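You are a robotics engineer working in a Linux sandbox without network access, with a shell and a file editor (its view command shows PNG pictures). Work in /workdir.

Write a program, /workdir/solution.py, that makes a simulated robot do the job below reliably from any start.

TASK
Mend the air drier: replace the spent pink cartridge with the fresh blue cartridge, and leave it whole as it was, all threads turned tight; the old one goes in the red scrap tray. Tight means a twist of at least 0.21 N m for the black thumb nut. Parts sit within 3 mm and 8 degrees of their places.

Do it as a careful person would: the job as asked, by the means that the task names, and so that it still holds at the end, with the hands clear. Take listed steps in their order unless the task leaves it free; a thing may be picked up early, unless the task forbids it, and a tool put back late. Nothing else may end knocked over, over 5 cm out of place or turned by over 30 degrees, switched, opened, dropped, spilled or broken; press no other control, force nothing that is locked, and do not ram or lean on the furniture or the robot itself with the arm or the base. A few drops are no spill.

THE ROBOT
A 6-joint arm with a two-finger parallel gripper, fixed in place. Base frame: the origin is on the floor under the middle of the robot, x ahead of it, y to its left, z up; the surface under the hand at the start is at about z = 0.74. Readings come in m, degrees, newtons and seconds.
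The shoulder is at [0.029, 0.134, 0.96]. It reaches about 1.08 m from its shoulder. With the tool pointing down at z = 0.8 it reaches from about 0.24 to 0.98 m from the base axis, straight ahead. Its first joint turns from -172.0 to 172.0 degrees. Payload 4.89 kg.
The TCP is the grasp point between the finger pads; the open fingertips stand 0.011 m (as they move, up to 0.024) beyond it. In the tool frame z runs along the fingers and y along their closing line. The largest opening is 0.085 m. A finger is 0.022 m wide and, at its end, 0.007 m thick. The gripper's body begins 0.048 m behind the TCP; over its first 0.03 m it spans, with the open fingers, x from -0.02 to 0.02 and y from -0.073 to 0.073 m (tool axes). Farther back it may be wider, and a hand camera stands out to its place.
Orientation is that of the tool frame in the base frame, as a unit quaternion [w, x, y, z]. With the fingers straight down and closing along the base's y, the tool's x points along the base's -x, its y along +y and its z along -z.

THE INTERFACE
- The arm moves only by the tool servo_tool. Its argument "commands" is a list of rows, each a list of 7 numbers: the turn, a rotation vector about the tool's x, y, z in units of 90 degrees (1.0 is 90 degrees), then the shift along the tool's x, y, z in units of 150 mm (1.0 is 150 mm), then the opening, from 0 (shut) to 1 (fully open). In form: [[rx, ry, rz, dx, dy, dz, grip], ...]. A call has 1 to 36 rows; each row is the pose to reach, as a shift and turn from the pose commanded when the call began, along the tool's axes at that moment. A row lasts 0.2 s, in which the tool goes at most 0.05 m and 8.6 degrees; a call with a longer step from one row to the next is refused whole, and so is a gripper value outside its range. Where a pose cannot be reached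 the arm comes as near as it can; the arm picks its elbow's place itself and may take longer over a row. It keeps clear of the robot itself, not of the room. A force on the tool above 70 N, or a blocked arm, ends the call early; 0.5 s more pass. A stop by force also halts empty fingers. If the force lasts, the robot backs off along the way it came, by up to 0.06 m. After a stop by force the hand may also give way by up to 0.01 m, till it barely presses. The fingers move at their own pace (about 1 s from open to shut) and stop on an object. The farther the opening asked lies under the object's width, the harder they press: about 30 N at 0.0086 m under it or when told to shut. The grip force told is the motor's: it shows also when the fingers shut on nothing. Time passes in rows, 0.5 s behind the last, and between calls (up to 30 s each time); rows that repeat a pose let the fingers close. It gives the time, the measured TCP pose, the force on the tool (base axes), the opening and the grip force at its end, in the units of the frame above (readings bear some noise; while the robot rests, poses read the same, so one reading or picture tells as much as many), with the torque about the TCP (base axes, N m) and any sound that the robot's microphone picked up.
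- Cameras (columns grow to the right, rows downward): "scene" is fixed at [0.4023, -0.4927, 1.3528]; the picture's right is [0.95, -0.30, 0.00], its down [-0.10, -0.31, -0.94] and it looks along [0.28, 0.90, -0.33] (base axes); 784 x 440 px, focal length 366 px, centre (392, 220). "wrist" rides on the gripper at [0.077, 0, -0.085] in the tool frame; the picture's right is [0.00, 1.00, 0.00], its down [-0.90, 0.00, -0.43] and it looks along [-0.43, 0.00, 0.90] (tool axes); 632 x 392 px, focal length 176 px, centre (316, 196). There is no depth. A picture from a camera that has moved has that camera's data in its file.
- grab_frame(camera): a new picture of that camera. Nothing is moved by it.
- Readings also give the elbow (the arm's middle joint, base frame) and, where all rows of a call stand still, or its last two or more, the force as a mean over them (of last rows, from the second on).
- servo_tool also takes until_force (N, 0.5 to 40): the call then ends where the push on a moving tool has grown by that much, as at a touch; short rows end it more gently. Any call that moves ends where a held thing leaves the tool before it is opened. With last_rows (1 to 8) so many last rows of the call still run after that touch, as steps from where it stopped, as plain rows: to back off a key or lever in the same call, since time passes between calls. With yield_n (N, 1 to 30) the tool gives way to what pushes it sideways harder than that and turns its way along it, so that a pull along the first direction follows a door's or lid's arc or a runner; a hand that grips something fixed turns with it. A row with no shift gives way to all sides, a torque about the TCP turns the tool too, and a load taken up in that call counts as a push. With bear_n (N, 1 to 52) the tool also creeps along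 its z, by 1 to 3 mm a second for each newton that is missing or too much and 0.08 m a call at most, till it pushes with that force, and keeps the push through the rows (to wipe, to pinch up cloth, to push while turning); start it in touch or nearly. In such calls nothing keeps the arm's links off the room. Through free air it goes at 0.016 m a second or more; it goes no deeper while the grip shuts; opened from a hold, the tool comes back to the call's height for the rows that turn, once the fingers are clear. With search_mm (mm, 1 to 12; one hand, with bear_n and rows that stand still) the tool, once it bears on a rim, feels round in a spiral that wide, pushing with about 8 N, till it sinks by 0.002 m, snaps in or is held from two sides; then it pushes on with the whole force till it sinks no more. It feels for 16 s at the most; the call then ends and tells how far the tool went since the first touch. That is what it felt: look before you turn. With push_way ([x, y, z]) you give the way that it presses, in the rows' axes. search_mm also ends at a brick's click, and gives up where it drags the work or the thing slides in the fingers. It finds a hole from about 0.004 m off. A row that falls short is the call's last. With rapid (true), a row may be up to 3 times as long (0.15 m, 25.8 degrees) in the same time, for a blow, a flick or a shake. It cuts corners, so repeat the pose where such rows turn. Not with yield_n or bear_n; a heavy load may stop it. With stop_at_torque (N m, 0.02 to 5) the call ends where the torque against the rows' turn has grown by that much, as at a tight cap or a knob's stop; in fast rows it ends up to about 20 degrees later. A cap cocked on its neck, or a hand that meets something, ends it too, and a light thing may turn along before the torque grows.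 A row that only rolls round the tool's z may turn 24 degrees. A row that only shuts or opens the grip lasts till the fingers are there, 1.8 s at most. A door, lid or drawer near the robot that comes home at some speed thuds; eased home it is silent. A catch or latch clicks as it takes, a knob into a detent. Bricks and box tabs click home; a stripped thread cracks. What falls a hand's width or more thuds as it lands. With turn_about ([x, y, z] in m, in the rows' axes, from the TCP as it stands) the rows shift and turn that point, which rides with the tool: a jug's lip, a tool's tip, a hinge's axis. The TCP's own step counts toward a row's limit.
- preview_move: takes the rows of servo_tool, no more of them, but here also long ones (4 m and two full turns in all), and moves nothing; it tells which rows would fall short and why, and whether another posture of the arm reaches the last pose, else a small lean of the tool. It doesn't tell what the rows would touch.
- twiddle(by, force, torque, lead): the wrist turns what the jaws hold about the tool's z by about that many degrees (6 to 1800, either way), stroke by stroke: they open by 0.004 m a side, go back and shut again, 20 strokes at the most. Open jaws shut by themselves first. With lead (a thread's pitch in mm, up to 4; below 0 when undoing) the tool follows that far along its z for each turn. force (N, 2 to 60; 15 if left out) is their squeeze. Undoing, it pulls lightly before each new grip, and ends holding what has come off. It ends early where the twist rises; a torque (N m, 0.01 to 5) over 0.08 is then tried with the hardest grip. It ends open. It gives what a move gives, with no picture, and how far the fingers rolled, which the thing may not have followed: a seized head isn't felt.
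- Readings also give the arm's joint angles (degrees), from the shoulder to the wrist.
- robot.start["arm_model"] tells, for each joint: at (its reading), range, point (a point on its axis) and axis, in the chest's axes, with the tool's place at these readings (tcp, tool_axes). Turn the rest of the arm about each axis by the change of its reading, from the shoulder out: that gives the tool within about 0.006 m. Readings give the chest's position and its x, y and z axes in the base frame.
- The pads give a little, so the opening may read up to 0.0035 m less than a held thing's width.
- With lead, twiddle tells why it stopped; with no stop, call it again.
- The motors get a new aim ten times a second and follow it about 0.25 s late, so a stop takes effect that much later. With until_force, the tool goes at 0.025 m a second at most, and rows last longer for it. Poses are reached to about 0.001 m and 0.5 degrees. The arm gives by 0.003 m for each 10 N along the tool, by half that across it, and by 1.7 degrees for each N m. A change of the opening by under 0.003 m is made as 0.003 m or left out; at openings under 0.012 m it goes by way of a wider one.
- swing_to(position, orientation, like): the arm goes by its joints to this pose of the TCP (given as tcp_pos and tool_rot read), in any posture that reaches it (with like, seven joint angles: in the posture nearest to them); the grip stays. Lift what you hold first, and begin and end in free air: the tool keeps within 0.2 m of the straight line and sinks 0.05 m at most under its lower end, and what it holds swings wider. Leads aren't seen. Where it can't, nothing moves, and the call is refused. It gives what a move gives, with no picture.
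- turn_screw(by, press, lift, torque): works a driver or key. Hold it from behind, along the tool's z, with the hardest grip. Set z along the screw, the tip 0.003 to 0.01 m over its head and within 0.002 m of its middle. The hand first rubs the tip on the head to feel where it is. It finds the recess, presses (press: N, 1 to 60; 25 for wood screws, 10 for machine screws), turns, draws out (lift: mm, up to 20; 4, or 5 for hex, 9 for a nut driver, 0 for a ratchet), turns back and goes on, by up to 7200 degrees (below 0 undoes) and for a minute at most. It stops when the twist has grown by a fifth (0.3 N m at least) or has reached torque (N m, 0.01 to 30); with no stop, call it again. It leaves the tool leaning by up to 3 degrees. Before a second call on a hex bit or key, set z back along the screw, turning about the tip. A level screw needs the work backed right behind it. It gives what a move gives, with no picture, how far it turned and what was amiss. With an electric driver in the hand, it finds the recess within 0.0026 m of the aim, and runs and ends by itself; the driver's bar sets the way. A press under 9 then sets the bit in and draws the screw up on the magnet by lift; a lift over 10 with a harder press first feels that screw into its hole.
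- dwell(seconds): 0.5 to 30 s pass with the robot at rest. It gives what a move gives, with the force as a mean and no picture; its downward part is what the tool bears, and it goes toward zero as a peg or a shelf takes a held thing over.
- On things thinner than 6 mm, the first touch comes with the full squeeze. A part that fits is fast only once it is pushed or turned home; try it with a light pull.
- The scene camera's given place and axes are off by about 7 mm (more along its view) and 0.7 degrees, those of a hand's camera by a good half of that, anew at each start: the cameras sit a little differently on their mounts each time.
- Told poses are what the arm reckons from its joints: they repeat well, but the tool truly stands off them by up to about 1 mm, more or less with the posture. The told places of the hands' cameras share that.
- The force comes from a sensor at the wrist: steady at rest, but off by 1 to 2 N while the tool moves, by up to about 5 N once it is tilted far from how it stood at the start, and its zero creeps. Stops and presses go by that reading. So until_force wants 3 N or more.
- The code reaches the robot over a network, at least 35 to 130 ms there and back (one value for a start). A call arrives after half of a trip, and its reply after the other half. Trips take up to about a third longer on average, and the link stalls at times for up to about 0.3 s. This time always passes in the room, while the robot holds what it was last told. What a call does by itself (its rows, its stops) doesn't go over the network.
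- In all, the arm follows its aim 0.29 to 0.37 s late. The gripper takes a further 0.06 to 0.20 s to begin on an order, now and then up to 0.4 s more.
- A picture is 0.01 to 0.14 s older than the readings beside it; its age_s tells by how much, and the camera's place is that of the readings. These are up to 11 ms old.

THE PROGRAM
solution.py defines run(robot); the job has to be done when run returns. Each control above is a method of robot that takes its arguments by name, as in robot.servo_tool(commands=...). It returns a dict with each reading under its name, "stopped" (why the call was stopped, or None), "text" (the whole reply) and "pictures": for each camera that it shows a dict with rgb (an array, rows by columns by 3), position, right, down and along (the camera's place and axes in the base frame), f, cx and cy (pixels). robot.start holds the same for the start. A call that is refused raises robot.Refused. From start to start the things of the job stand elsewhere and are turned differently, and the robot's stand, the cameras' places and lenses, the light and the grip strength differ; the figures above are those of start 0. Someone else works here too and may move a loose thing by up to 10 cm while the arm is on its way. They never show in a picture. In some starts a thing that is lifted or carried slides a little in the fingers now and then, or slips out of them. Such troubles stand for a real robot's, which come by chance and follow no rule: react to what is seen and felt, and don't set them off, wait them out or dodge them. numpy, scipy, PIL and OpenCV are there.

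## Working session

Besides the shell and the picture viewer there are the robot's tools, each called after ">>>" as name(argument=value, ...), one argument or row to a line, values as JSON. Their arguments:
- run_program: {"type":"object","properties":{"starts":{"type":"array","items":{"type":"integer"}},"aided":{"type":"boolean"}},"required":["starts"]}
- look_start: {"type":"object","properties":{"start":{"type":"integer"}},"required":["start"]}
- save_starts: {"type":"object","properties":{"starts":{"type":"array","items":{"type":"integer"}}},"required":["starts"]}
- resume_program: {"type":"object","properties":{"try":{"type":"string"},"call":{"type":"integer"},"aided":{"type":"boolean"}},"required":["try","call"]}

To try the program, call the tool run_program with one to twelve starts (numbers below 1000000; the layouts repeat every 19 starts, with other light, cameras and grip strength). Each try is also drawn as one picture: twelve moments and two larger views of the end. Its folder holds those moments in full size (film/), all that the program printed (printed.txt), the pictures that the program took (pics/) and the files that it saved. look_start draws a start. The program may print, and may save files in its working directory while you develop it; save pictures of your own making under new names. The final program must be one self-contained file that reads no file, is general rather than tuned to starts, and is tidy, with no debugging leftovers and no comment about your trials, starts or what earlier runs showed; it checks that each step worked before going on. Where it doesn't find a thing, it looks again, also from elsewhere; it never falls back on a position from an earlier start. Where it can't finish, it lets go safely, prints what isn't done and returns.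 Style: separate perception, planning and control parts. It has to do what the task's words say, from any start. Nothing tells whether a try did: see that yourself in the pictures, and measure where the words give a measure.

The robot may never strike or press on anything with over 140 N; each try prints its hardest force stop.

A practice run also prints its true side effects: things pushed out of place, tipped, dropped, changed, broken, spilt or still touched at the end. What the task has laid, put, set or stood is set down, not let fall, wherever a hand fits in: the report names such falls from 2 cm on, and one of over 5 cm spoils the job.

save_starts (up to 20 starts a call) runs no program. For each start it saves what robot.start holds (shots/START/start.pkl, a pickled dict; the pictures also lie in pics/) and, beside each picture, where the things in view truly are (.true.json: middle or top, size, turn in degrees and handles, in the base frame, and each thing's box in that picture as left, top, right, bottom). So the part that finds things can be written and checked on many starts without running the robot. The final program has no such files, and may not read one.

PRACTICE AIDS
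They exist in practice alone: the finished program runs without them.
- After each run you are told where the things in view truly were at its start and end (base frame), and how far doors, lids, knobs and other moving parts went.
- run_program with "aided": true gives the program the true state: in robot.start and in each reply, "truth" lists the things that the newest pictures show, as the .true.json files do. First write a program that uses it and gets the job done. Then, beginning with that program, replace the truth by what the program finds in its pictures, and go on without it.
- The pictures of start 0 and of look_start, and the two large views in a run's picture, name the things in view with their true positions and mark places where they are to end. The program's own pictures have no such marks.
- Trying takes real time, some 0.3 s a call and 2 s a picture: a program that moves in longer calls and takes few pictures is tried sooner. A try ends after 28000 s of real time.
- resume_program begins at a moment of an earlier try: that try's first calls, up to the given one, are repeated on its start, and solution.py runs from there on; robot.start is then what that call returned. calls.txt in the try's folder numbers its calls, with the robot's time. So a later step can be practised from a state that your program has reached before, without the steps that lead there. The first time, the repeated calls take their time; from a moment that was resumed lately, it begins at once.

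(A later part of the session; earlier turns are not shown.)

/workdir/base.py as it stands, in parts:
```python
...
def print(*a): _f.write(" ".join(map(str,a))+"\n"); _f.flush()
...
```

```bash
mkdir -p /workdir/src; cd /workdir; cat > src/a_head.py <<'E'
"""Replace the cartridge of the air drier.

The drier is a stack on a tie rod: seal, felt pad, cartridge, felt pad, hood, thumb nut.
Lengths are in metres, angles in degrees, forces in newtons.
"""
from dataclasses import dataclass, replace

import cv2
import numpy as np
from scipy import ndimage
from scipy.optimize import least_squares
from scipy.spatial.transform import Rotation

UP = np.array([0.0, 0.0, 1.0])
NOMINAL_BENCH = 0.74


@dataclass(frozen=True)
class Part:
    """A round part of the drier."""
    name: str
    looks: str      # the image feature that sets it off from the bench
    radius: float
    height: float
    body: float     # height of the opaque, full-width piece, down from the top
    seat: float     # height of its foot over the bench when fitted
    depth: float    # how far under its top the TCP grips it
    squeeze: float  # the opening to ask for when holding it


NUT = Part("thumb nut", "dark", 0.0153, 0.020, 0.0113, 0.145, -0.006, 0.0)
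HOOD = Part("hood", "light", 0.028, 0.113, 0.005, 0.032, 0.012, 0.0)
PAD = Part("felt pad", "light", 0.021, 0.009, 0.009, 0.130, -0.016, 0.033)
SPENT = Part("spent cartridge", "pink", 0.021, 0.084, 0.084, 0.046, 0.010, 0.0)
FRESH = replace(SPENT, name="fresh cartridge", looks="blue")

ROD_TOP = 0.158
DRIER_TOP = NUT.seat + NUT.height
BLOCK_RADIUS, BLOCK_TOP = 0.068, 0.032
TRAY_SIZE, TRAY_RIM, TRAY_FLOOR = np.array([0.16, 0.12]), 0.03, 0.004
THREAD_PITCH_MM = 1.25
TIGHT_TORQUE = 0.32

MAX_OPENING = 0.085
CAMERA_PLACE = np.array([0.0768, 0.0, -0.0851])
CAMERA_AXES = np.array([[0, 1, 0], [-0.90265, 0, -0.43037], [-0.43037, 0, 0.90265]]).T


class Setback(Exception):
    """A step could not be done."""


def unit(vector):
    return vector / np.linalg.norm(vector, axis=-1, keepdims=True)


def heading(angle):
    """The level unit vector(s) at this azimuth."""
    angle = np.radians(angle)
    return np.stack([np.cos(angle), np.sin(angle), np.zeros_like(angle)], axis=-1)


def at_height(point, z):
    return np.array([point[0], point[1], z])


def apart(a, b):
    """The level distance between points."""
    return np.linalg.norm(np.asarray(a)[..., :2] - np.asarray(b)[..., :2], axis=-1)


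def wrap(angle):
    return (angle + 180.0) % 360.0 - 180.0


def fingertip_reach(opening):
    """How far the fingertips stand beyond the TCP at this opening."""
    return 0.024 - 0.013 * (opening / MAX_OPENING) ** 2.3


E
cat > src/b_percept.py <<'E'
# ----------------------------------------------------------------------------------------------
# Perception
# ----------------------------------------------------------------------------------------------

class View:
    """A picture, with the place and axes of its camera."""

    def __init__(self, picture, place=None, axes=None):
        rgb = np.asarray(picture["rgb"], np.float32)
        grey = rgb.mean(axis=2)
        typical = np.median(rgb[grey >= np.median(grey)], axis=0)
        self.rgb = rgb / typical
        self.focal = picture["f"]
        self.centre = np.array([picture["cx"], picture["cy"]]) - 0.5
        self.place = np.asarray(picture["position"]) if place is None else place
        self.axes = np.column_stack([picture[k] for k in ("right", "down", "along")]) if axes is None else axes
        self._features = {}

    def feature(self, name):
        """An image that is high where the picture has this look."""
        if name not in self._features:
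            smooth = cv2.GaussianBlur(self.rgb, (0, 0), 0.7)
            r, g, b = cv2.split(smooth)
            grey = (r + g + b) / 3
            self._features[name] = {
                "light": lambda: grey,
                "dark": lambda: -grey,
                "blue": lambda: (b - (r + g) / 2) / (grey + 0.15),
                "pink": lambda: np.minimum(r - g, 2.5 * (b - g)) / (grey + 0.15),
                "red": lambda: (r - g - 3 * np.maximum(b - g, 0)) / (grey + 0.15),
                "tint": lambda: (smooth.max(axis=2) - smooth.min(axis=2)) / (grey + 0.15),
            }[name]()
        return self._features[name]

    def project(self, points):
        local = (points - self.place) @ self.axes
        depth = np.where(local[..., 2:] > 1e-3, local[..., 2:], 1e-9)
        return self.centre + self.focal * local[..., :2] / depth

    def sample(self, image, points, outside=np.nan):
        """The values of an image where these points of the room appear in it."""
        return read_pixels(image, self.project(points), outside)


def read_pixels(image, pixels, outside=np.nan):
    return ndimage.map_coordinates(image, [pixels[..., 1], pixels[..., 0]], order=1, cval=outside,
                                   output=np.float32)


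def level_grid(middle, half_width, cell, z):
    """Points of a level square, as rows by columns by 3."""
    steps = np.arange(-round(half_width / cell), round(half_width / cell) + 1) * cell
    x, y = np.meshgrid(middle[0] + steps, middle[1] + steps, indexing="ij")
    return np.stack([x, y, np.full_like(x, z)], axis=-1)


def peaks(score, grid, threshold, spacing, count):
    """The best separate maxima of a score over a grid, as (point, score)."""
    score, found = np.nan_to_num(score, nan=-np.inf), []
    while len(found) < count and score.max() > threshold:
        best = np.unravel_index(np.argmax(score), score.shape)
        found.append((grid[best].copy(), float(score[best])))
        score = np.where(apart(grid, grid[best]) < spacing, -np.inf, score)
    return found


def find_driers(views, bench):
    """Likely feet of the drier: a pink column on a dark block, under a dark nut."""
    grid = level_grid((0.0, 0.0), 1.1, 0.008, bench)
    score = np.zeros(grid.shape[:2])
    for view in views:
        pink = np.clip(view.feature("pink") / 0.15, 0, 1)
        dark = np.clip((0.6 - view.feature("light")) / 0.3, 0, 1)
        column = np.mean([view.sample(pink, grid + UP * z, 0) for z in np.linspace(0.06, 0.115, 5)], axis=0)
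        block = np.mean([view.sample(dark, grid + UP * 0.02 + 0.04 * way, 0)
                         for way in heading(np.arange(0.0, 360, 45))], axis=0)
        score += column * (0.2 + block) * (0.4 + view.sample(dark, grid + UP * (DRIER_TOP - 0.006), 0))
    score[apart(grid, (0, 0)) < 0.25] = 0
    return [point for point, _ in peaks(score, grid, 0.12, 0.1, 3)]


def find_tops(view, part, near, within, z):
    """Places at height z where the round top of a standing part shows, best first."""
    cell = 0.001 if within < 0.05 else 0.002
    margin = part.radius + 0.012
    grid = level_grid(near, within + margin, cell, z - min(part.body, 0.012) / 2 * (part.looks in ("dark", "light")))
    offsets = level_grid((0, 0), margin, cell, 0)
    radius = apart(offsets, (0, 0))
    sector = np.floor(np.degrees(np.arctan2(offsets[..., 1], offsets[..., 0])) % 360 / 30)

    def sector_means(image, inner, outer):
        masks = [((sector == k) & (radius >= inner) & (radius <= outer)).astype(np.float32) for k in range(12)]
        return np.array([cv2.filter2D(image, -1, mask / mask.sum()) for mask in masks])

    flat = view.sample(view.feature(part.looks), grid)
    seen = ndimage.minimum_filter(np.isfinite(flat), int(2 * part.radius / cell))
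    flat = np.nan_to_num(flat)
    face = sector_means(flat, 0.55 * part.radius, 0.85 * part.radius)
    if part.looks in ("dark", "light"):
        around = sector_means(flat, part.radius + 0.003, part.radius + 0.008)
        contrast = np.sort(face - around, axis=0)
        score = contrast[1:6].mean(axis=0) - face.std(axis=0) / 2
    else:
        rim = sector_means(flat, part.radius - 0.0015, part.radius + 0.0025)
        score = np.sort(face - rim, axis=0)[1:6].mean(axis=0) * (face.min(axis=0) > 0.1)
    score[~seen | (apart(grid, near) > within)] = 0
    threshold = {"dark": 0.2, "light": 0.03, "blue": 0.1, "pink": 0.04}[part.looks]
    return [(at_height(point, z), value) for point, value in peaks(score, grid, threshold, part.radius, 3)]


def outline(view, top, axis, radius, length, count=72):
    """Points on the rims of a cylinder that bound it in a view, with their outward image normals."""
    first = unit(np.cross(axis, [0.3, 0.9, 0.1]))
    turn = np.linspace(0, 2 * np.pi, count, endpoint=False)[:, None]
    spokes = np.cos(turn) * first + np.sin(turn) * np.cross(axis, first)
    facing = spokes @ (view.place - top) > radius
    points = top + radius * spokes - length * facing[:, None] * axis
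    pixels = view.project(points)
    along = view.project(points + 1e-4 * np.cross(axis, spokes)) - pixels
    normals = unit(np.column_stack([along[:, 1], -along[:, 0]]))
    outward = view.project(points + 1e-4 * spokes) - pixels
    return points, normals * np.sign((normals * outward).sum(axis=1, keepdims=True))


def find_edges(image, pixels, normals, within, least):
    """Along each normal, the steepest fall of the image; and whether there is one."""
    steps = np.arange(-within - 2, within + 2.01, 0.25)
    profile = read_pixels(image, pixels[:, None] + normals[:, None] * steps[:, None])
    fall = np.nan_to_num(-4 * ndimage.gaussian_filter1d(profile, 2.0, axis=1, order=1))
    index = 8 + np.argmax((fall * (1 - 0.5 * (steps / (within + 2)) ** 2))[:, 8:-8], axis=1)
    before, peak, after = (fall[np.arange(len(index)), index + k] for k in (-1, 0, 1))
    shift = np.clip(0.5 * (before - after) / np.minimum(before - 2 * peak + after, -1e-9), -1, 1)
    return pixels + normals * (steps[index] + 0.25 * shift)[:, None], peak > least


EDGE_FALL = {"dark": 0.04, "light": 0.012, "blue": 0.04, "pink": 0.02}


def face_shape(part):
    """Radius and length of the cylinder that shows the part's look."""
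    return (part.radius, part.body) if part.looks in ("dark", "light") else (part.radius - 0.0015, 0.0)


def refine_top(view, part, top):
    """Fit the outline of a standing part; gives its top and the share of the outline that fits."""
    radius, length = face_shape(part)
    image, share = view.feature(part.looks), 0.0
    for within in (4, 2.5, 1.5):
        points, normals = outline(view, top, UP, radius, length)
        edges, good = find_edges(image, view.project(points), normals, within, EDGE_FALL[part.looks])

        def misfit(x):
            moved = view.project(points + [x[0] / 1000, x[1] / 1000, 0])
            return np.append((((moved - edges) * normals).sum(axis=1) + x[2]) * good, x[2])

        fit = least_squares(misfit, np.zeros(3), loss="cauchy", f_scale=0.4)
        top = top + [fit.x[0] / 1000, fit.x[1] / 1000, 0]
        share = np.mean(good & (np.abs(fit.fun[:-1]) < 0.7))
    return top, share


class HandCamera:
    """The wrist camera, with a correction of its mount."""

    def __init__(self):
        self.correction = np.zeros(6)

    def mount(self, tool, correction=None):
        """Place and axes of the camera for a tool pose."""
        correction = self.correction if correction is None else correction
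        turn = Rotation.from_rotvec(correction[3:], degrees=True).as_matrix()
        return tool.place + tool.axes @ (CAMERA_PLACE + correction[:3] / 1000), tool.axes @ CAMERA_AXES @ turn

    def view(self, picture, tool):
        return View(picture, *self.mount(tool))

    def calibrate(self, shots, top):
        """Fit the mount and the nut's place to (view, tool pose, first guess of the nut's top) triples."""
        def misfit(x, sightings):
            errors = [x[:3] / 12, x[3:6] / 1.5, x[8:] / 2]
            for view, tool, offsets, normals, edges, good in sightings:
                view.place, view.axes = self.mount(tool, x[:6])
                pixels = view.project(offsets + top + [x[6] / 1000, x[7] / 1000, 0])
                errors.append((((pixels - edges) * normals).sum(axis=1) + x[8]) * good)
            return np.concatenate(errors)

        x = np.append(self.correction, np.zeros(3))
        for round_, within in enumerate((3, 3, 2, 1.5)):
            sightings = []
            for view, tool, guess in shots:
                seen = guess if round_ == 0 else top + [x[6] / 1000, x[7] / 1000, 0]
                points, normals = outline(view, seen, UP, NUT.radius, NUT.body)
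                edges, good = find_edges(view.feature("dark"), view.project(points), normals, within,
                                         EDGE_FALL["dark"])
                sightings.append((view, tool, points - seen, normals, edges, good))
            x = least_squares(misfit, x, args=(sightings,), loss="soft_l1" if round_ == 0 else "cauchy",
                              f_scale=0.5).x
            errors = misfit(x, sightings)[7:]
        self.correction = x[:6]
        fitting = (np.abs(errors) < 0.8) & np.concatenate([s[-1] for s in sightings])
        return top + [x[6] / 1000, x[7] / 1000, 0], fitting.reshape(len(shots), -1).mean(axis=1)


E
cat > t1.py <<'E'
import pickle,json,glob,time
exec(open('src/a_head.py').read()+open('src/b_percept.py').read())
np.set_printoptions(precision=2,suppress=True,linewidth=200)
from types import SimpleNamespace as NS
def tool(m):
    q=m['tool_rot']; return NS(place=np.array(m['tcp_pos']),axes=Rotation.from_quat([q[1],q[2],q[3],q[0]]).as_matrix())
def truth(i):
    d={}
    for c in ['scene','wrist']:
        for t in json.load(open(f'shots/{i}/pics/000_{c}.true.json'))['things']: d[t['name']]=np.array(t.get('centre',t.get('top')))
    return d
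if __name__=='__main__':
  for i in range(19):
    s=pickle.load(open(f'shots/{i}/start.pkl','rb')); T=truth(i); c=T['clear drier hood']
    vs=[View(p) for p in s['pictures'].values()]
    print(i,[[round(apart(p,c)*1e3) for p in find_driers(v,.74)] for v in (vs,vs[:1],vs[1:])])
  for i in range(10):
    L=pickle.load(open(f'runs/006_start{i}/log.pkl','rb')); T=truth(i); c=T['clear drier hood']
    cam=HandCamera(); shots=[]; sc=[]
    t=time.time()
    for k in [1,3,5,6,10]:
        tl=tool(L[k]['move']); v=cam.view(L[k]['pictures']['wrist'],tl)
        f=find_tops(v,NUT,c,.04,.905); sc.append([round(x[1],2) for x in f]); shots.append((v,tl,refine_top(v,NUT,f[0][0])[0]))
    top,fit=cam.calibrate(shots,at_height(shots[0][2],L[-1]['tcp_pos'][2]-.0238))
    print(i,sc,(top-c)[:2]*1e3,cam.correction,fit,round(time.time()-t,1))
    o=[]
    for k in range(1,13):
        v=cam.view(L[k]['pictures']['wrist'],tool(L[k]['move'])); b=T['fresh blue cartridge']
        f=find_tops(v,FRESH,c,.4,.824)
        if f: p,sh=refine_top(v,FRESH,f[0][0]); o.append(f"{len(f)}:{f[0][1]:.2f} {(p-b)[:2]*1e3} {sh:.2f}")
        else: o.append('-')
    print('   ',' | '.join(o))
E
python3 t1.py
```

```text
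0 [[4], [4], [11]]
1 [[14, 921], [14], [14, 921]]
2 [[10, 205, 566], [42], [18, 205, 566]]
3 [[39, 379], [39], [4, 379]]
4 [[15], [31], [14]]
5 [[58, 636, 519], [58], [636, 519, 942]]
6 [[2, 117], [37], [15]]
7 [[12, 570, 1606], [28, 570, 1606], [25, 273, 1145]]
8 [[8, 1014, 655], [8, 1014, 107], [15, 655, 393]]
9 [[11], [26], [7]]
10 [[15, 686, 579], [30], [11, 686, 579]]
11 [[39, 667, 64], [39, 374, 339], [19, 667]]
12 [[14, 702, 718], [28], [20, 702, 718]]
13 [[10], [21], [10]]
14 [[15, 444, 679], [40, 1524], [15, 444, 679]]
15 [[28, 399], [31, 399], [17]]
16 [[10, 211, 670], [10], [27, 211, 670]]
17 [[10], [10], [10]]
18 [[6, 551, 479], [22], [10, 551, 479]]
0 [[0.43], [0.46], [0.46], [0.25], [0.3]] [ 0.01 -0.08] [-3.93  0.26  6.5   0.28 -0.12  0.13] [1.   0.96 0.86 0.82 0.85] 0.4
    2:0.39 [0.2 0.2] 1.00 | 2:0.49 [-0.08  0.04] 1.00 | 2:0.53 [-0.04  0.24] 1.00 | 3:0.43 [-0.33  0.5 ] 1.00 | 2:0.46 [-0.12  0.51] 1.00 | 1:0.21 [ 50.08 -33.16] 0.65 | 2:0.45 [-0.59  0.48] 1.00 | 2:0.43 [-0.09  0.61] 1.00 | 1:0.12 [  4.66 -20.29] 0.42 | - | - | 2:0.54 [-0.34 -0.11] 1.00
1 [[0.33], [0.33], [0.51], [0.3], [0.31]] [-0.69  0.85] [-1.66  2.07  6.19 -0.04  0.34 -0.24] [0.9  0.76 0.97 0.81 0.85] 0.4
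    1:0.40 [0.46 0.24] 1.00 | 2:0.51 [0.01 0.7 ] 1.00 | 2:0.54 [0.03 0.76] 1.00 | 1:0.49 [-0.57  0.97] 1.00 | - | 2:0.30 [-1.16  1.1 ] 1.00 | 2:0.46 [-1.39  0.95] 1.00 | 1:0.57 [-0.27  1.05] 1.00 | 2:0.46 [-0.64  0.03] 1.00 | 2:0.37 [-0.96  0.13] 1.00 | 1:0.42 [-0.68  0.61] 1.00 | 2:0.52 [-0.4  1.6] 1.00
2 [[0.34], [0.46], [0.5], [0.34], [0.37]] [0.12 0.15] [-0.6   0.75 -2.53  0.01 -0.04 -0.04] [0.94 0.94 0.92 0.88 0.75] 0.5
    2:0.34 [0.6 1.2] 1.00 | 2:0.45 [-0.1   0.27] 1.00 | 2:0.50 [-0.24  0.65] 1.00 | 2:0.42 [-0.62  1.22] 1.00 | 2:0.47 [-0.51  0.29] 1.00 | 2:0.47 [-0.5  0.7] 1.00 | 1:0.50 [-0.25  0.61] 1.00 | 2:0.42 [-0.02  0.99] 1.00 | 2:0.51 [-0.04  0.72] 1.00 | 1:0.14 [  0.77 -16.26] 0.46 | - | 2:0.46 [-0.3   0.74] 1.00
3 [[0.31], [0.32], [0.48], [0.28], [0.25]] [1.15 0.94] [ 0.93  1.85  7.83 -0.08 -0.1   0.12] [1.   0.94 0.9  0.88 0.67] 0.6
    2:0.36 [1.8  0.81] 1.00 | 2:0.45 [1.54 1.05] 1.00 | 2:0.48 [1.43 1.17] 1.00 | 1:0.50 [1.43 1.12] 1.00 | - | 2:0.31 [1.47 1.68] 0.93 | 2:0.49 [1.19 1.28] 1.00 | 1:0.51 [1.49 1.05] 1.00 | 2:0.41 [1.18 0.41] 0.79 | 1:0.47 [1.12 0.93] 0.88 | 2:0.47 [1.17 1.06] 0.99 | 2:0.47 [1.19 0.93] 1.00
4 [[0.4], [0.49], [0.5], [0.37], [0.36]] [-0.35 -0.43] [-1.61  5.09 -2.05  0.31  0.2   0.18] [1.   0.93 0.94 0.82 0.86] 0.4
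    2:0.41 [-0.45  1.29] 1.00 | 2:0.48 [-0.64  1.28] 1.00 | 2:0.46 [-0.94  1.5 ] 1.00 | 1:0.11 [27.31  1.9 ] 0.33 | - | 2:0.36 [-2.26  0.2 ] 1.00 | 2:0.34 [-2.19 -0.72] 1.00 | 1:0.50 [-1.61  0.63] 1.00 | 2:0.40 [-0.48 -0.05] 0.94 | - | 1:0.28 [41.72 15.37] 0.44 | -
5 [[0.43], [0.5], [0.52], [0.38], [0.38]] [-0.81  0.38] [ 0.15  3.18 -4.71 -0.35 -0.    0.26] [1.   0.94 0.94 0.88 0.85] 0.5
    3:0.31 [-0.48  1.69] 1.00 | 3:0.41 [-0.73  0.63] 1.00 | 3:0.42 [-0.37  0.24] 1.00 | 2:0.21 [ 74.99 -63.57] 0.71 | 3:0.37 [-0.42  0.7 ] 1.00 | 3:0.41 [-0.06  1.17] 1.00 | 3:0.46 [0.65 0.64] 1.00 | 3:0.21 [ 62.4  -67.99] 0.69 | - | - | - | 3:0.35 [-0.65  0.31] 1.00
6 [[0.38], [0.51], [0.54], [0.37], [0.39]] [-0.05  0.41] [-2.67 -4.84 -1.42  0.34  0.27  0.61] [1.   0.93 0.92 0.82 0.78] 0.5
    2:0.42 [0.72 0.37] 1.00 | 2:0.49 [0.5  0.56] 1.00 | 2:0.50 [0.09 0.46] 1.00 | 2:0.46 [0.08 1.25] 0.86 | 1:0.46 [-0.27  0.81] 1.00 | 1:0.28 [ 15.75 -42.84] 0.36 | 1:0.48 [-0.3  -0.01] 1.00 | 2:0.46 [0.16 1.19] 1.00 | 1:0.53 [-0.28  0.07] 1.00 | 1:0.48 [-0.22  0.34] 1.00 | - | 2:0.47 [-0.09  0.83] 1.00
7 [[0.33], [0.44], [0.52], [0.34], [0.38]] [-0.26  0.59] [ 0.23 -1.1  -1.04  0.32  0.52  0.02] [1.   0.96 1.   0.9  0.88] 0.5
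    2:0.34 [1.31 0.17] 0.97 | 2:0.48 [0.96 0.66] 1.00 | 2:0.51 [0.96 0.61] 1.00 | 3:0.46 [0.81 1.45] 1.00 | 2:0.48 [-0.34  0.87] 1.00 | 2:0.50 [-0.55  0.78] 1.00 | 2:0.51 [-0.61  0.14] 1.00 | 3:0.44 [0.77 0.96] 1.00 | 2:0.53 [ 0.71 -0.16] 1.00 | - | - | 3:0.46 [1.57 0.84] 1.00
8 [[0.35], [0.41], [0.52], [0.38], [0.37]] [-0.44 -0.58] [-0.68  0.16 -2.13 -0.04  0.17 -0.18] [0.93 0.83 0.93 0.83 0.82] 0.5
    2:0.42 [1.25 1.13] 1.00 | 2:0.47 [0.52 1.26] 1.00 | 2:0.49 [0.05 1.48] 1.00 | - | 2:0.38 [-0.31  1.8 ] 0.99 | - | 2:0.43 [-0.33 -0.32] 1.00 | 2:0.44 [0.1  2.26] 1.00 | - | - | - | -
9 [[0.36], [0.44], [0.52], [0.34], [0.37]] [0.31 0.93] [ 5.03 -0.46 -1.42 -0.07 -0.17  0.6 ] [1.   0.93 0.97 0.86 0.74] 0.3
    1:0.24 [-54.19   4.65] 0.61 | 2:0.43 [0.8  1.01] 0.99 | 3:0.47 [0.46 0.94] 1.00 | 3:0.41 [0.48 1.27] 1.00 | 2:0.47 [0.23 0.61] 0.79 | 2:0.52 [-0.08  0.89] 1.00 | 2:0.51 [-0.49  1.21] 1.00 | 3:0.31 [-0.67  0.53] 0.69 | 2:0.50 [0.34 0.13] 1.00 | - | - | 3:0.39 [1.27 1.3 ] 1.00
```

```bash
cd /workdir; cat > src/c_percept2.py <<'E'
def bare_bench(view):
    """The pixels that show a plain grey surface."""
    grey = view.feature("light")
    level = cv2.medianBlur(np.clip(grey * 160, 0, 255).astype(np.uint8), 41) / 160
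    slope = ndimage.gaussian_gradient_magnitude(grey, 1.0)
    return (np.abs(grey - level) < 0.12) & (slope < 0.018) & (grey > 0.5) & (view.feature("tint") < 0.1)


def map_bench(view, drier, cell=0.005):
    """A grid on the bench round the drier, and at each point the distance to the nearest rim or thing."""
    grid = level_grid(drier, 0.45, cell, drier[2])
    labels, _ = ndimage.label(ndimage.binary_opening(bare_bench(view), iterations=1))
    pixels = view.project(grid)
    patch = ndimage.map_coordinates(labels, [pixels[..., 1], pixels[..., 0]], order=0)
    beside = patch[(apart(grid, drier) < 0.15) & (patch > 0)]
    if not beside.size:
        return grid, np.zeros(patch.shape)
    free = patch == np.bincount(beside).argmax()
    specks, count = ndimage.label(~free)
    free |= (np.bincount(specks.ravel(), minlength=count + 1) < 6)[specks]
    return grid, ndimage.distance_transform_edt(np.pad(free, 1))[1:-1, 1:-1] * cell


def find_leaflet(view, drier):
    """The two ends of the foot of the cream leaflet that leans behind the drier, and the way it leans."""
    grid = level_grid(drier, 0.45, 0.005, drier[2])
    r, g, b = cv2.split(cv2.GaussianBlur(view.rgb, (0, 0), 1.0))
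    cream = ((g - b > 0.04) & (r > g - 0.02) & (r - g < 0.15) & (g > 0.8)).astype(np.float32)
    away = unit(at_height(drier - view.place, 0))
    mask = (view.sample(cream, grid, 0) > 0.5) & ((grid - drier) @ away > -0.05)
    mask = ndimage.binary_opening(mask, iterations=2)
    labels, count = ndimage.label(ndimage.binary_dilation(mask, iterations=4))
    if not count:
        return None
    points = grid[mask & (labels == np.bincount(labels[mask]).argmax())]
    if len(points) < 300:
        return None
    hull = cv2.convexHull(points[:, :2].astype(np.float32))
    corners = [at_height(c, drier[2]) for c in cv2.approxPolyDP(hull, 0.012, True)[:, 0]]
    edges = []
    for start, end in zip(corners, corners[1:] + corners[:1]):
        inward = unit(np.cross(UP, end - start))
        inward *= np.sign((points.mean(axis=0) - start) @ inward)
        edges.append((apart(start, end) * (inward @ away), start, end, inward))
    return max(edges, key=lambda edge: edge[0])[1:]


def find_tray(view, near, within, bench, hidden=None):
    """Middle and azimuth of the red tray, by matching its rim; hidden marks pixels to leave out."""
    cell = 0.004
    red = view.feature("red")
    votes = np.where(red > 0.45, 1.0, -1.0).astype(np.float32)
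    if hidden is not None:
        votes[hidden] = 0
    grid = level_grid(near, within + 0.12, cell, bench + TRAY_RIM * 0.7)
    flat = view.sample(votes, grid, 0)
    offsets = level_grid((0, 0), 0.12, cell, 0)
    best = (0.0, None, 0.0)
    for angle in np.arange(0.0, 180, 5):
        beyond = (np.abs(offsets @ heading(np.array([angle, angle + 90])).T) - TRAY_SIZE / 2).max(axis=-1)
        inside, around = beyond < 0, (beyond > 0.004) & (beyond < 0.02)
        score = cv2.filter2D(flat, -1, (inside / inside.sum() - 0.5 * around / around.sum()).astype(np.float32))
        score[apart(grid, near) > within] = -1
        index = np.unravel_index(np.argmax(score), score.shape)
        if score[index] > best[0]:
            best = (score[index], at_height(grid[index], bench), angle)
    return best[1:] if best[0] > 0.6 else None


E
cat > t2.py <<'E'
from t1 import *
from PIL import Image
M=Image.new('RGB',(362*5,362*2))
for i in range(10):
    L=pickle.load(open(f'runs/006_start{i}/log.pkl','rb')); T=truth(i); c=at_height(T['clear drier hood'],.74)
    cam=HandCamera(); v=cam.view(L[1]['pictures']['wrist'],tool(L[1]['move']))
    grid,room=map_bench(v,c); lf=find_leaflet(v,c); tr=find_tray(v,c,.45,.74)
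    print(i,(tr[0]-T['drier scrap'])[:2]*1e3,tr[1],lf and round(apart(lf[0],lf[1]),2),[round(apart(p,c)*1e3) for p in find_driers([v],.74)])
    im=np.stack([v.sample(v.rgb[...,k],grid,0) for k in range(3)],-1)*150
    im[room>0,1]+=40; im[room>.08,2]+=60
    im=np.ascontiguousarray(np.clip(im,0,255).astype(np.uint8))
    px=lambda p:tuple(int(x) for x in np.round((p-c)[[1,0]]/.005+90))
    if lf: cv2.line(im,px(lf[0]),px(lf[1]),(255,0,255),1); cv2.line(im,px(lf[0]),px(lf[0]+lf[2]*.1),(255,0,255),1)
    M.paste(Image.fromarray(im).resize((362,362)),(i%5*362,i//5*362))
M.save('/tmp/a.png')
E
sed -i "s#open('src/b_percept.py').read())#open('src/b_percept.py').read()+open('src/c_percept2.py').read())#" t1.py; python3 t2.py
```

```text
0 [ 4. -6.] 95.0 0.4 [11]
1 [-5. -9.] 50.0 0.42 [15, 848]
2 [0. 2.] 95.0 0.25 [14, 690, 598]
3 [ 3. -8.] 50.0 0.39 [9]
4 [-1. -5.] 50.0 0.41 [20, 862]
5 [-3. -1.] 140.0 0.21 [18, 400, 653]
6 [ 3. -1.] 50.0 0.39 [7]
7 [-1. -5.] 50.0 None [10, 755]
8 [-1.  4.] 50.0 0.26 [11, 792, 654]
9 [ 7. -1.] 50.0 0.26 [5]
```

View /tmp/a.png

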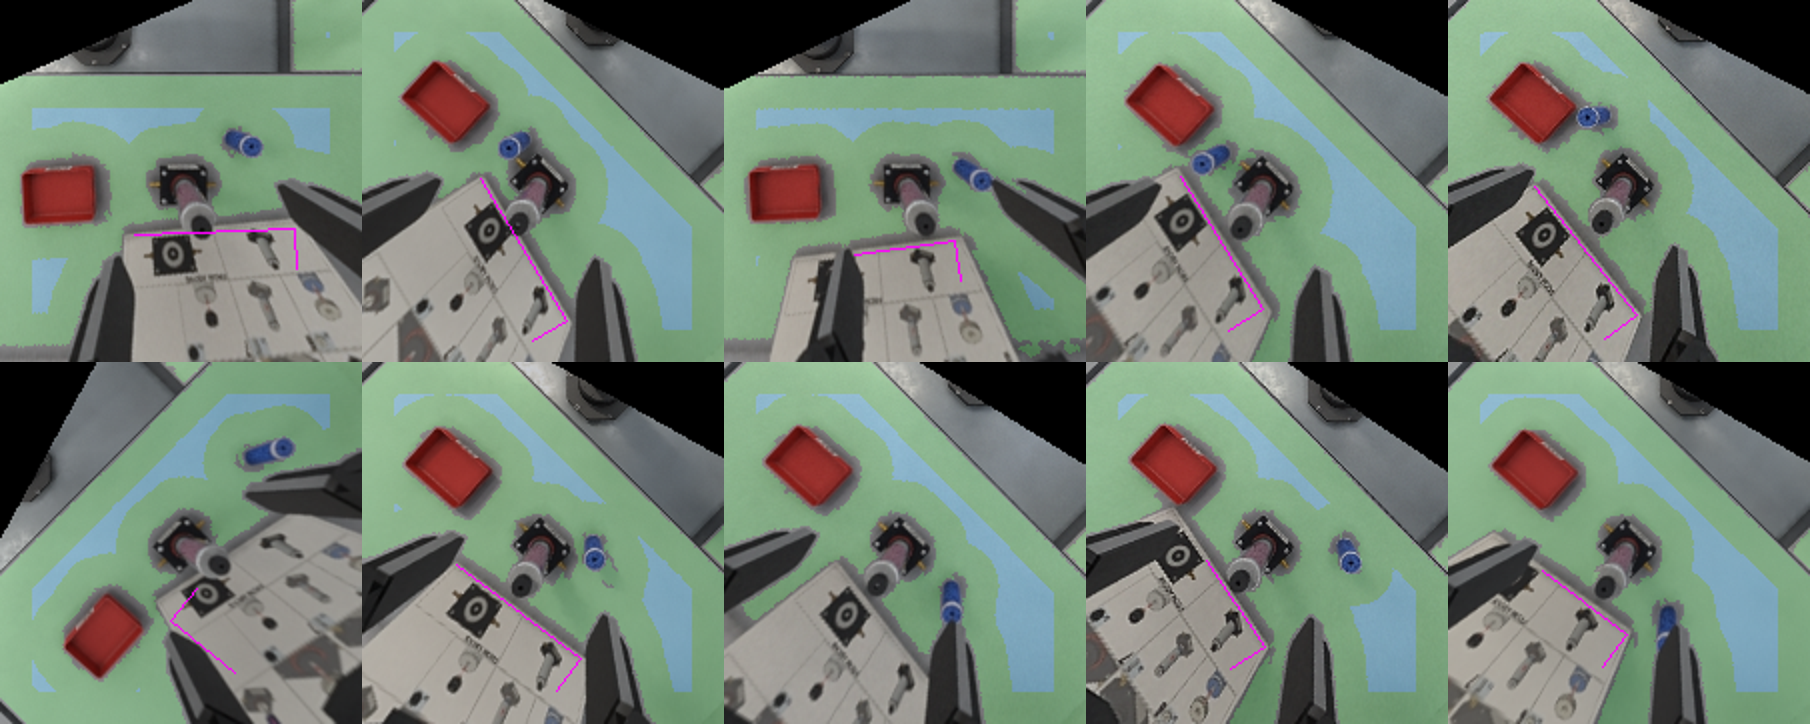

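```bash
cd /workdir; python3 - <<'E'
import re
s=open('src/c_percept2.py').read()
a=s.index('    grid = level_grid(drier, 0.45, 0.005, drier[2])\n    r, g, b'); b=s.index('    mask = ndimage.binary_opening(mask')
s=s[:a]+'''    grid = level_grid(drier, 0.45, 0.005, drier[2])
    r, g, b = (view.sample(channel, grid, 0) for channel in cv2.split(cv2.GaussianBlur(view.rgb, (0, 0), 1.5)))
    away = unit(at_height(drier - view.place, 0))
    warmth = (r + g - 2 * b) / (g + 0.01)
    plain = np.median(warmth[(g > 0.7) & (apart(grid, drier - 0.1 * away) < 0.12)])
    mask = (warmth > plain + 0.09) & (r - g < 0.2) & (g > 0.7) & ((grid - drier) @ away > -0.05)
'''+s[b:]
s=s.replace("binary_dilation(mask, iterations=4)","binary_dilation(mask, iterations=6)")
open('src/c_percept2.py','w').write(s)
E
sed -i "s/v=cam.view(L\[1\]\['pictures'\]\['wrist'\],tool(L\[1\]\['move'\]))/v=cam.view(L[2]['pictures']['wrist'],tool(L[2]['move']))/" t2.py; python3 t2.py;  python3 - <<'E'
from PIL import Image
Image.open('/tmp/a.png').resize((1300,520)).save('/tmp/a.png')
E
```

```text
0 [  4. -10.] 95.0 0.34 [16]
1 [-9. -9.] 50.0 0.35 [14]
2 [ 0. -2.] 95.0 0.38 [14, 595]
3 [ -1. -12.] 50.0 0.28 [9, 667]
4 [-1. -5.] 50.0 0.37 [20]
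5 [ 1. -1.] 140.0 0.3 [42, 784]
6 [ 3. -1.] 50.0 0.3 [32]
7 [-1. -5.] 50.0 0.29 [10, 564, 675]
8 [-1.  0.] 50.0 0.26 [35, 600, 693]
9 [ 7. -5.] 50.0 0.41 [10]
```

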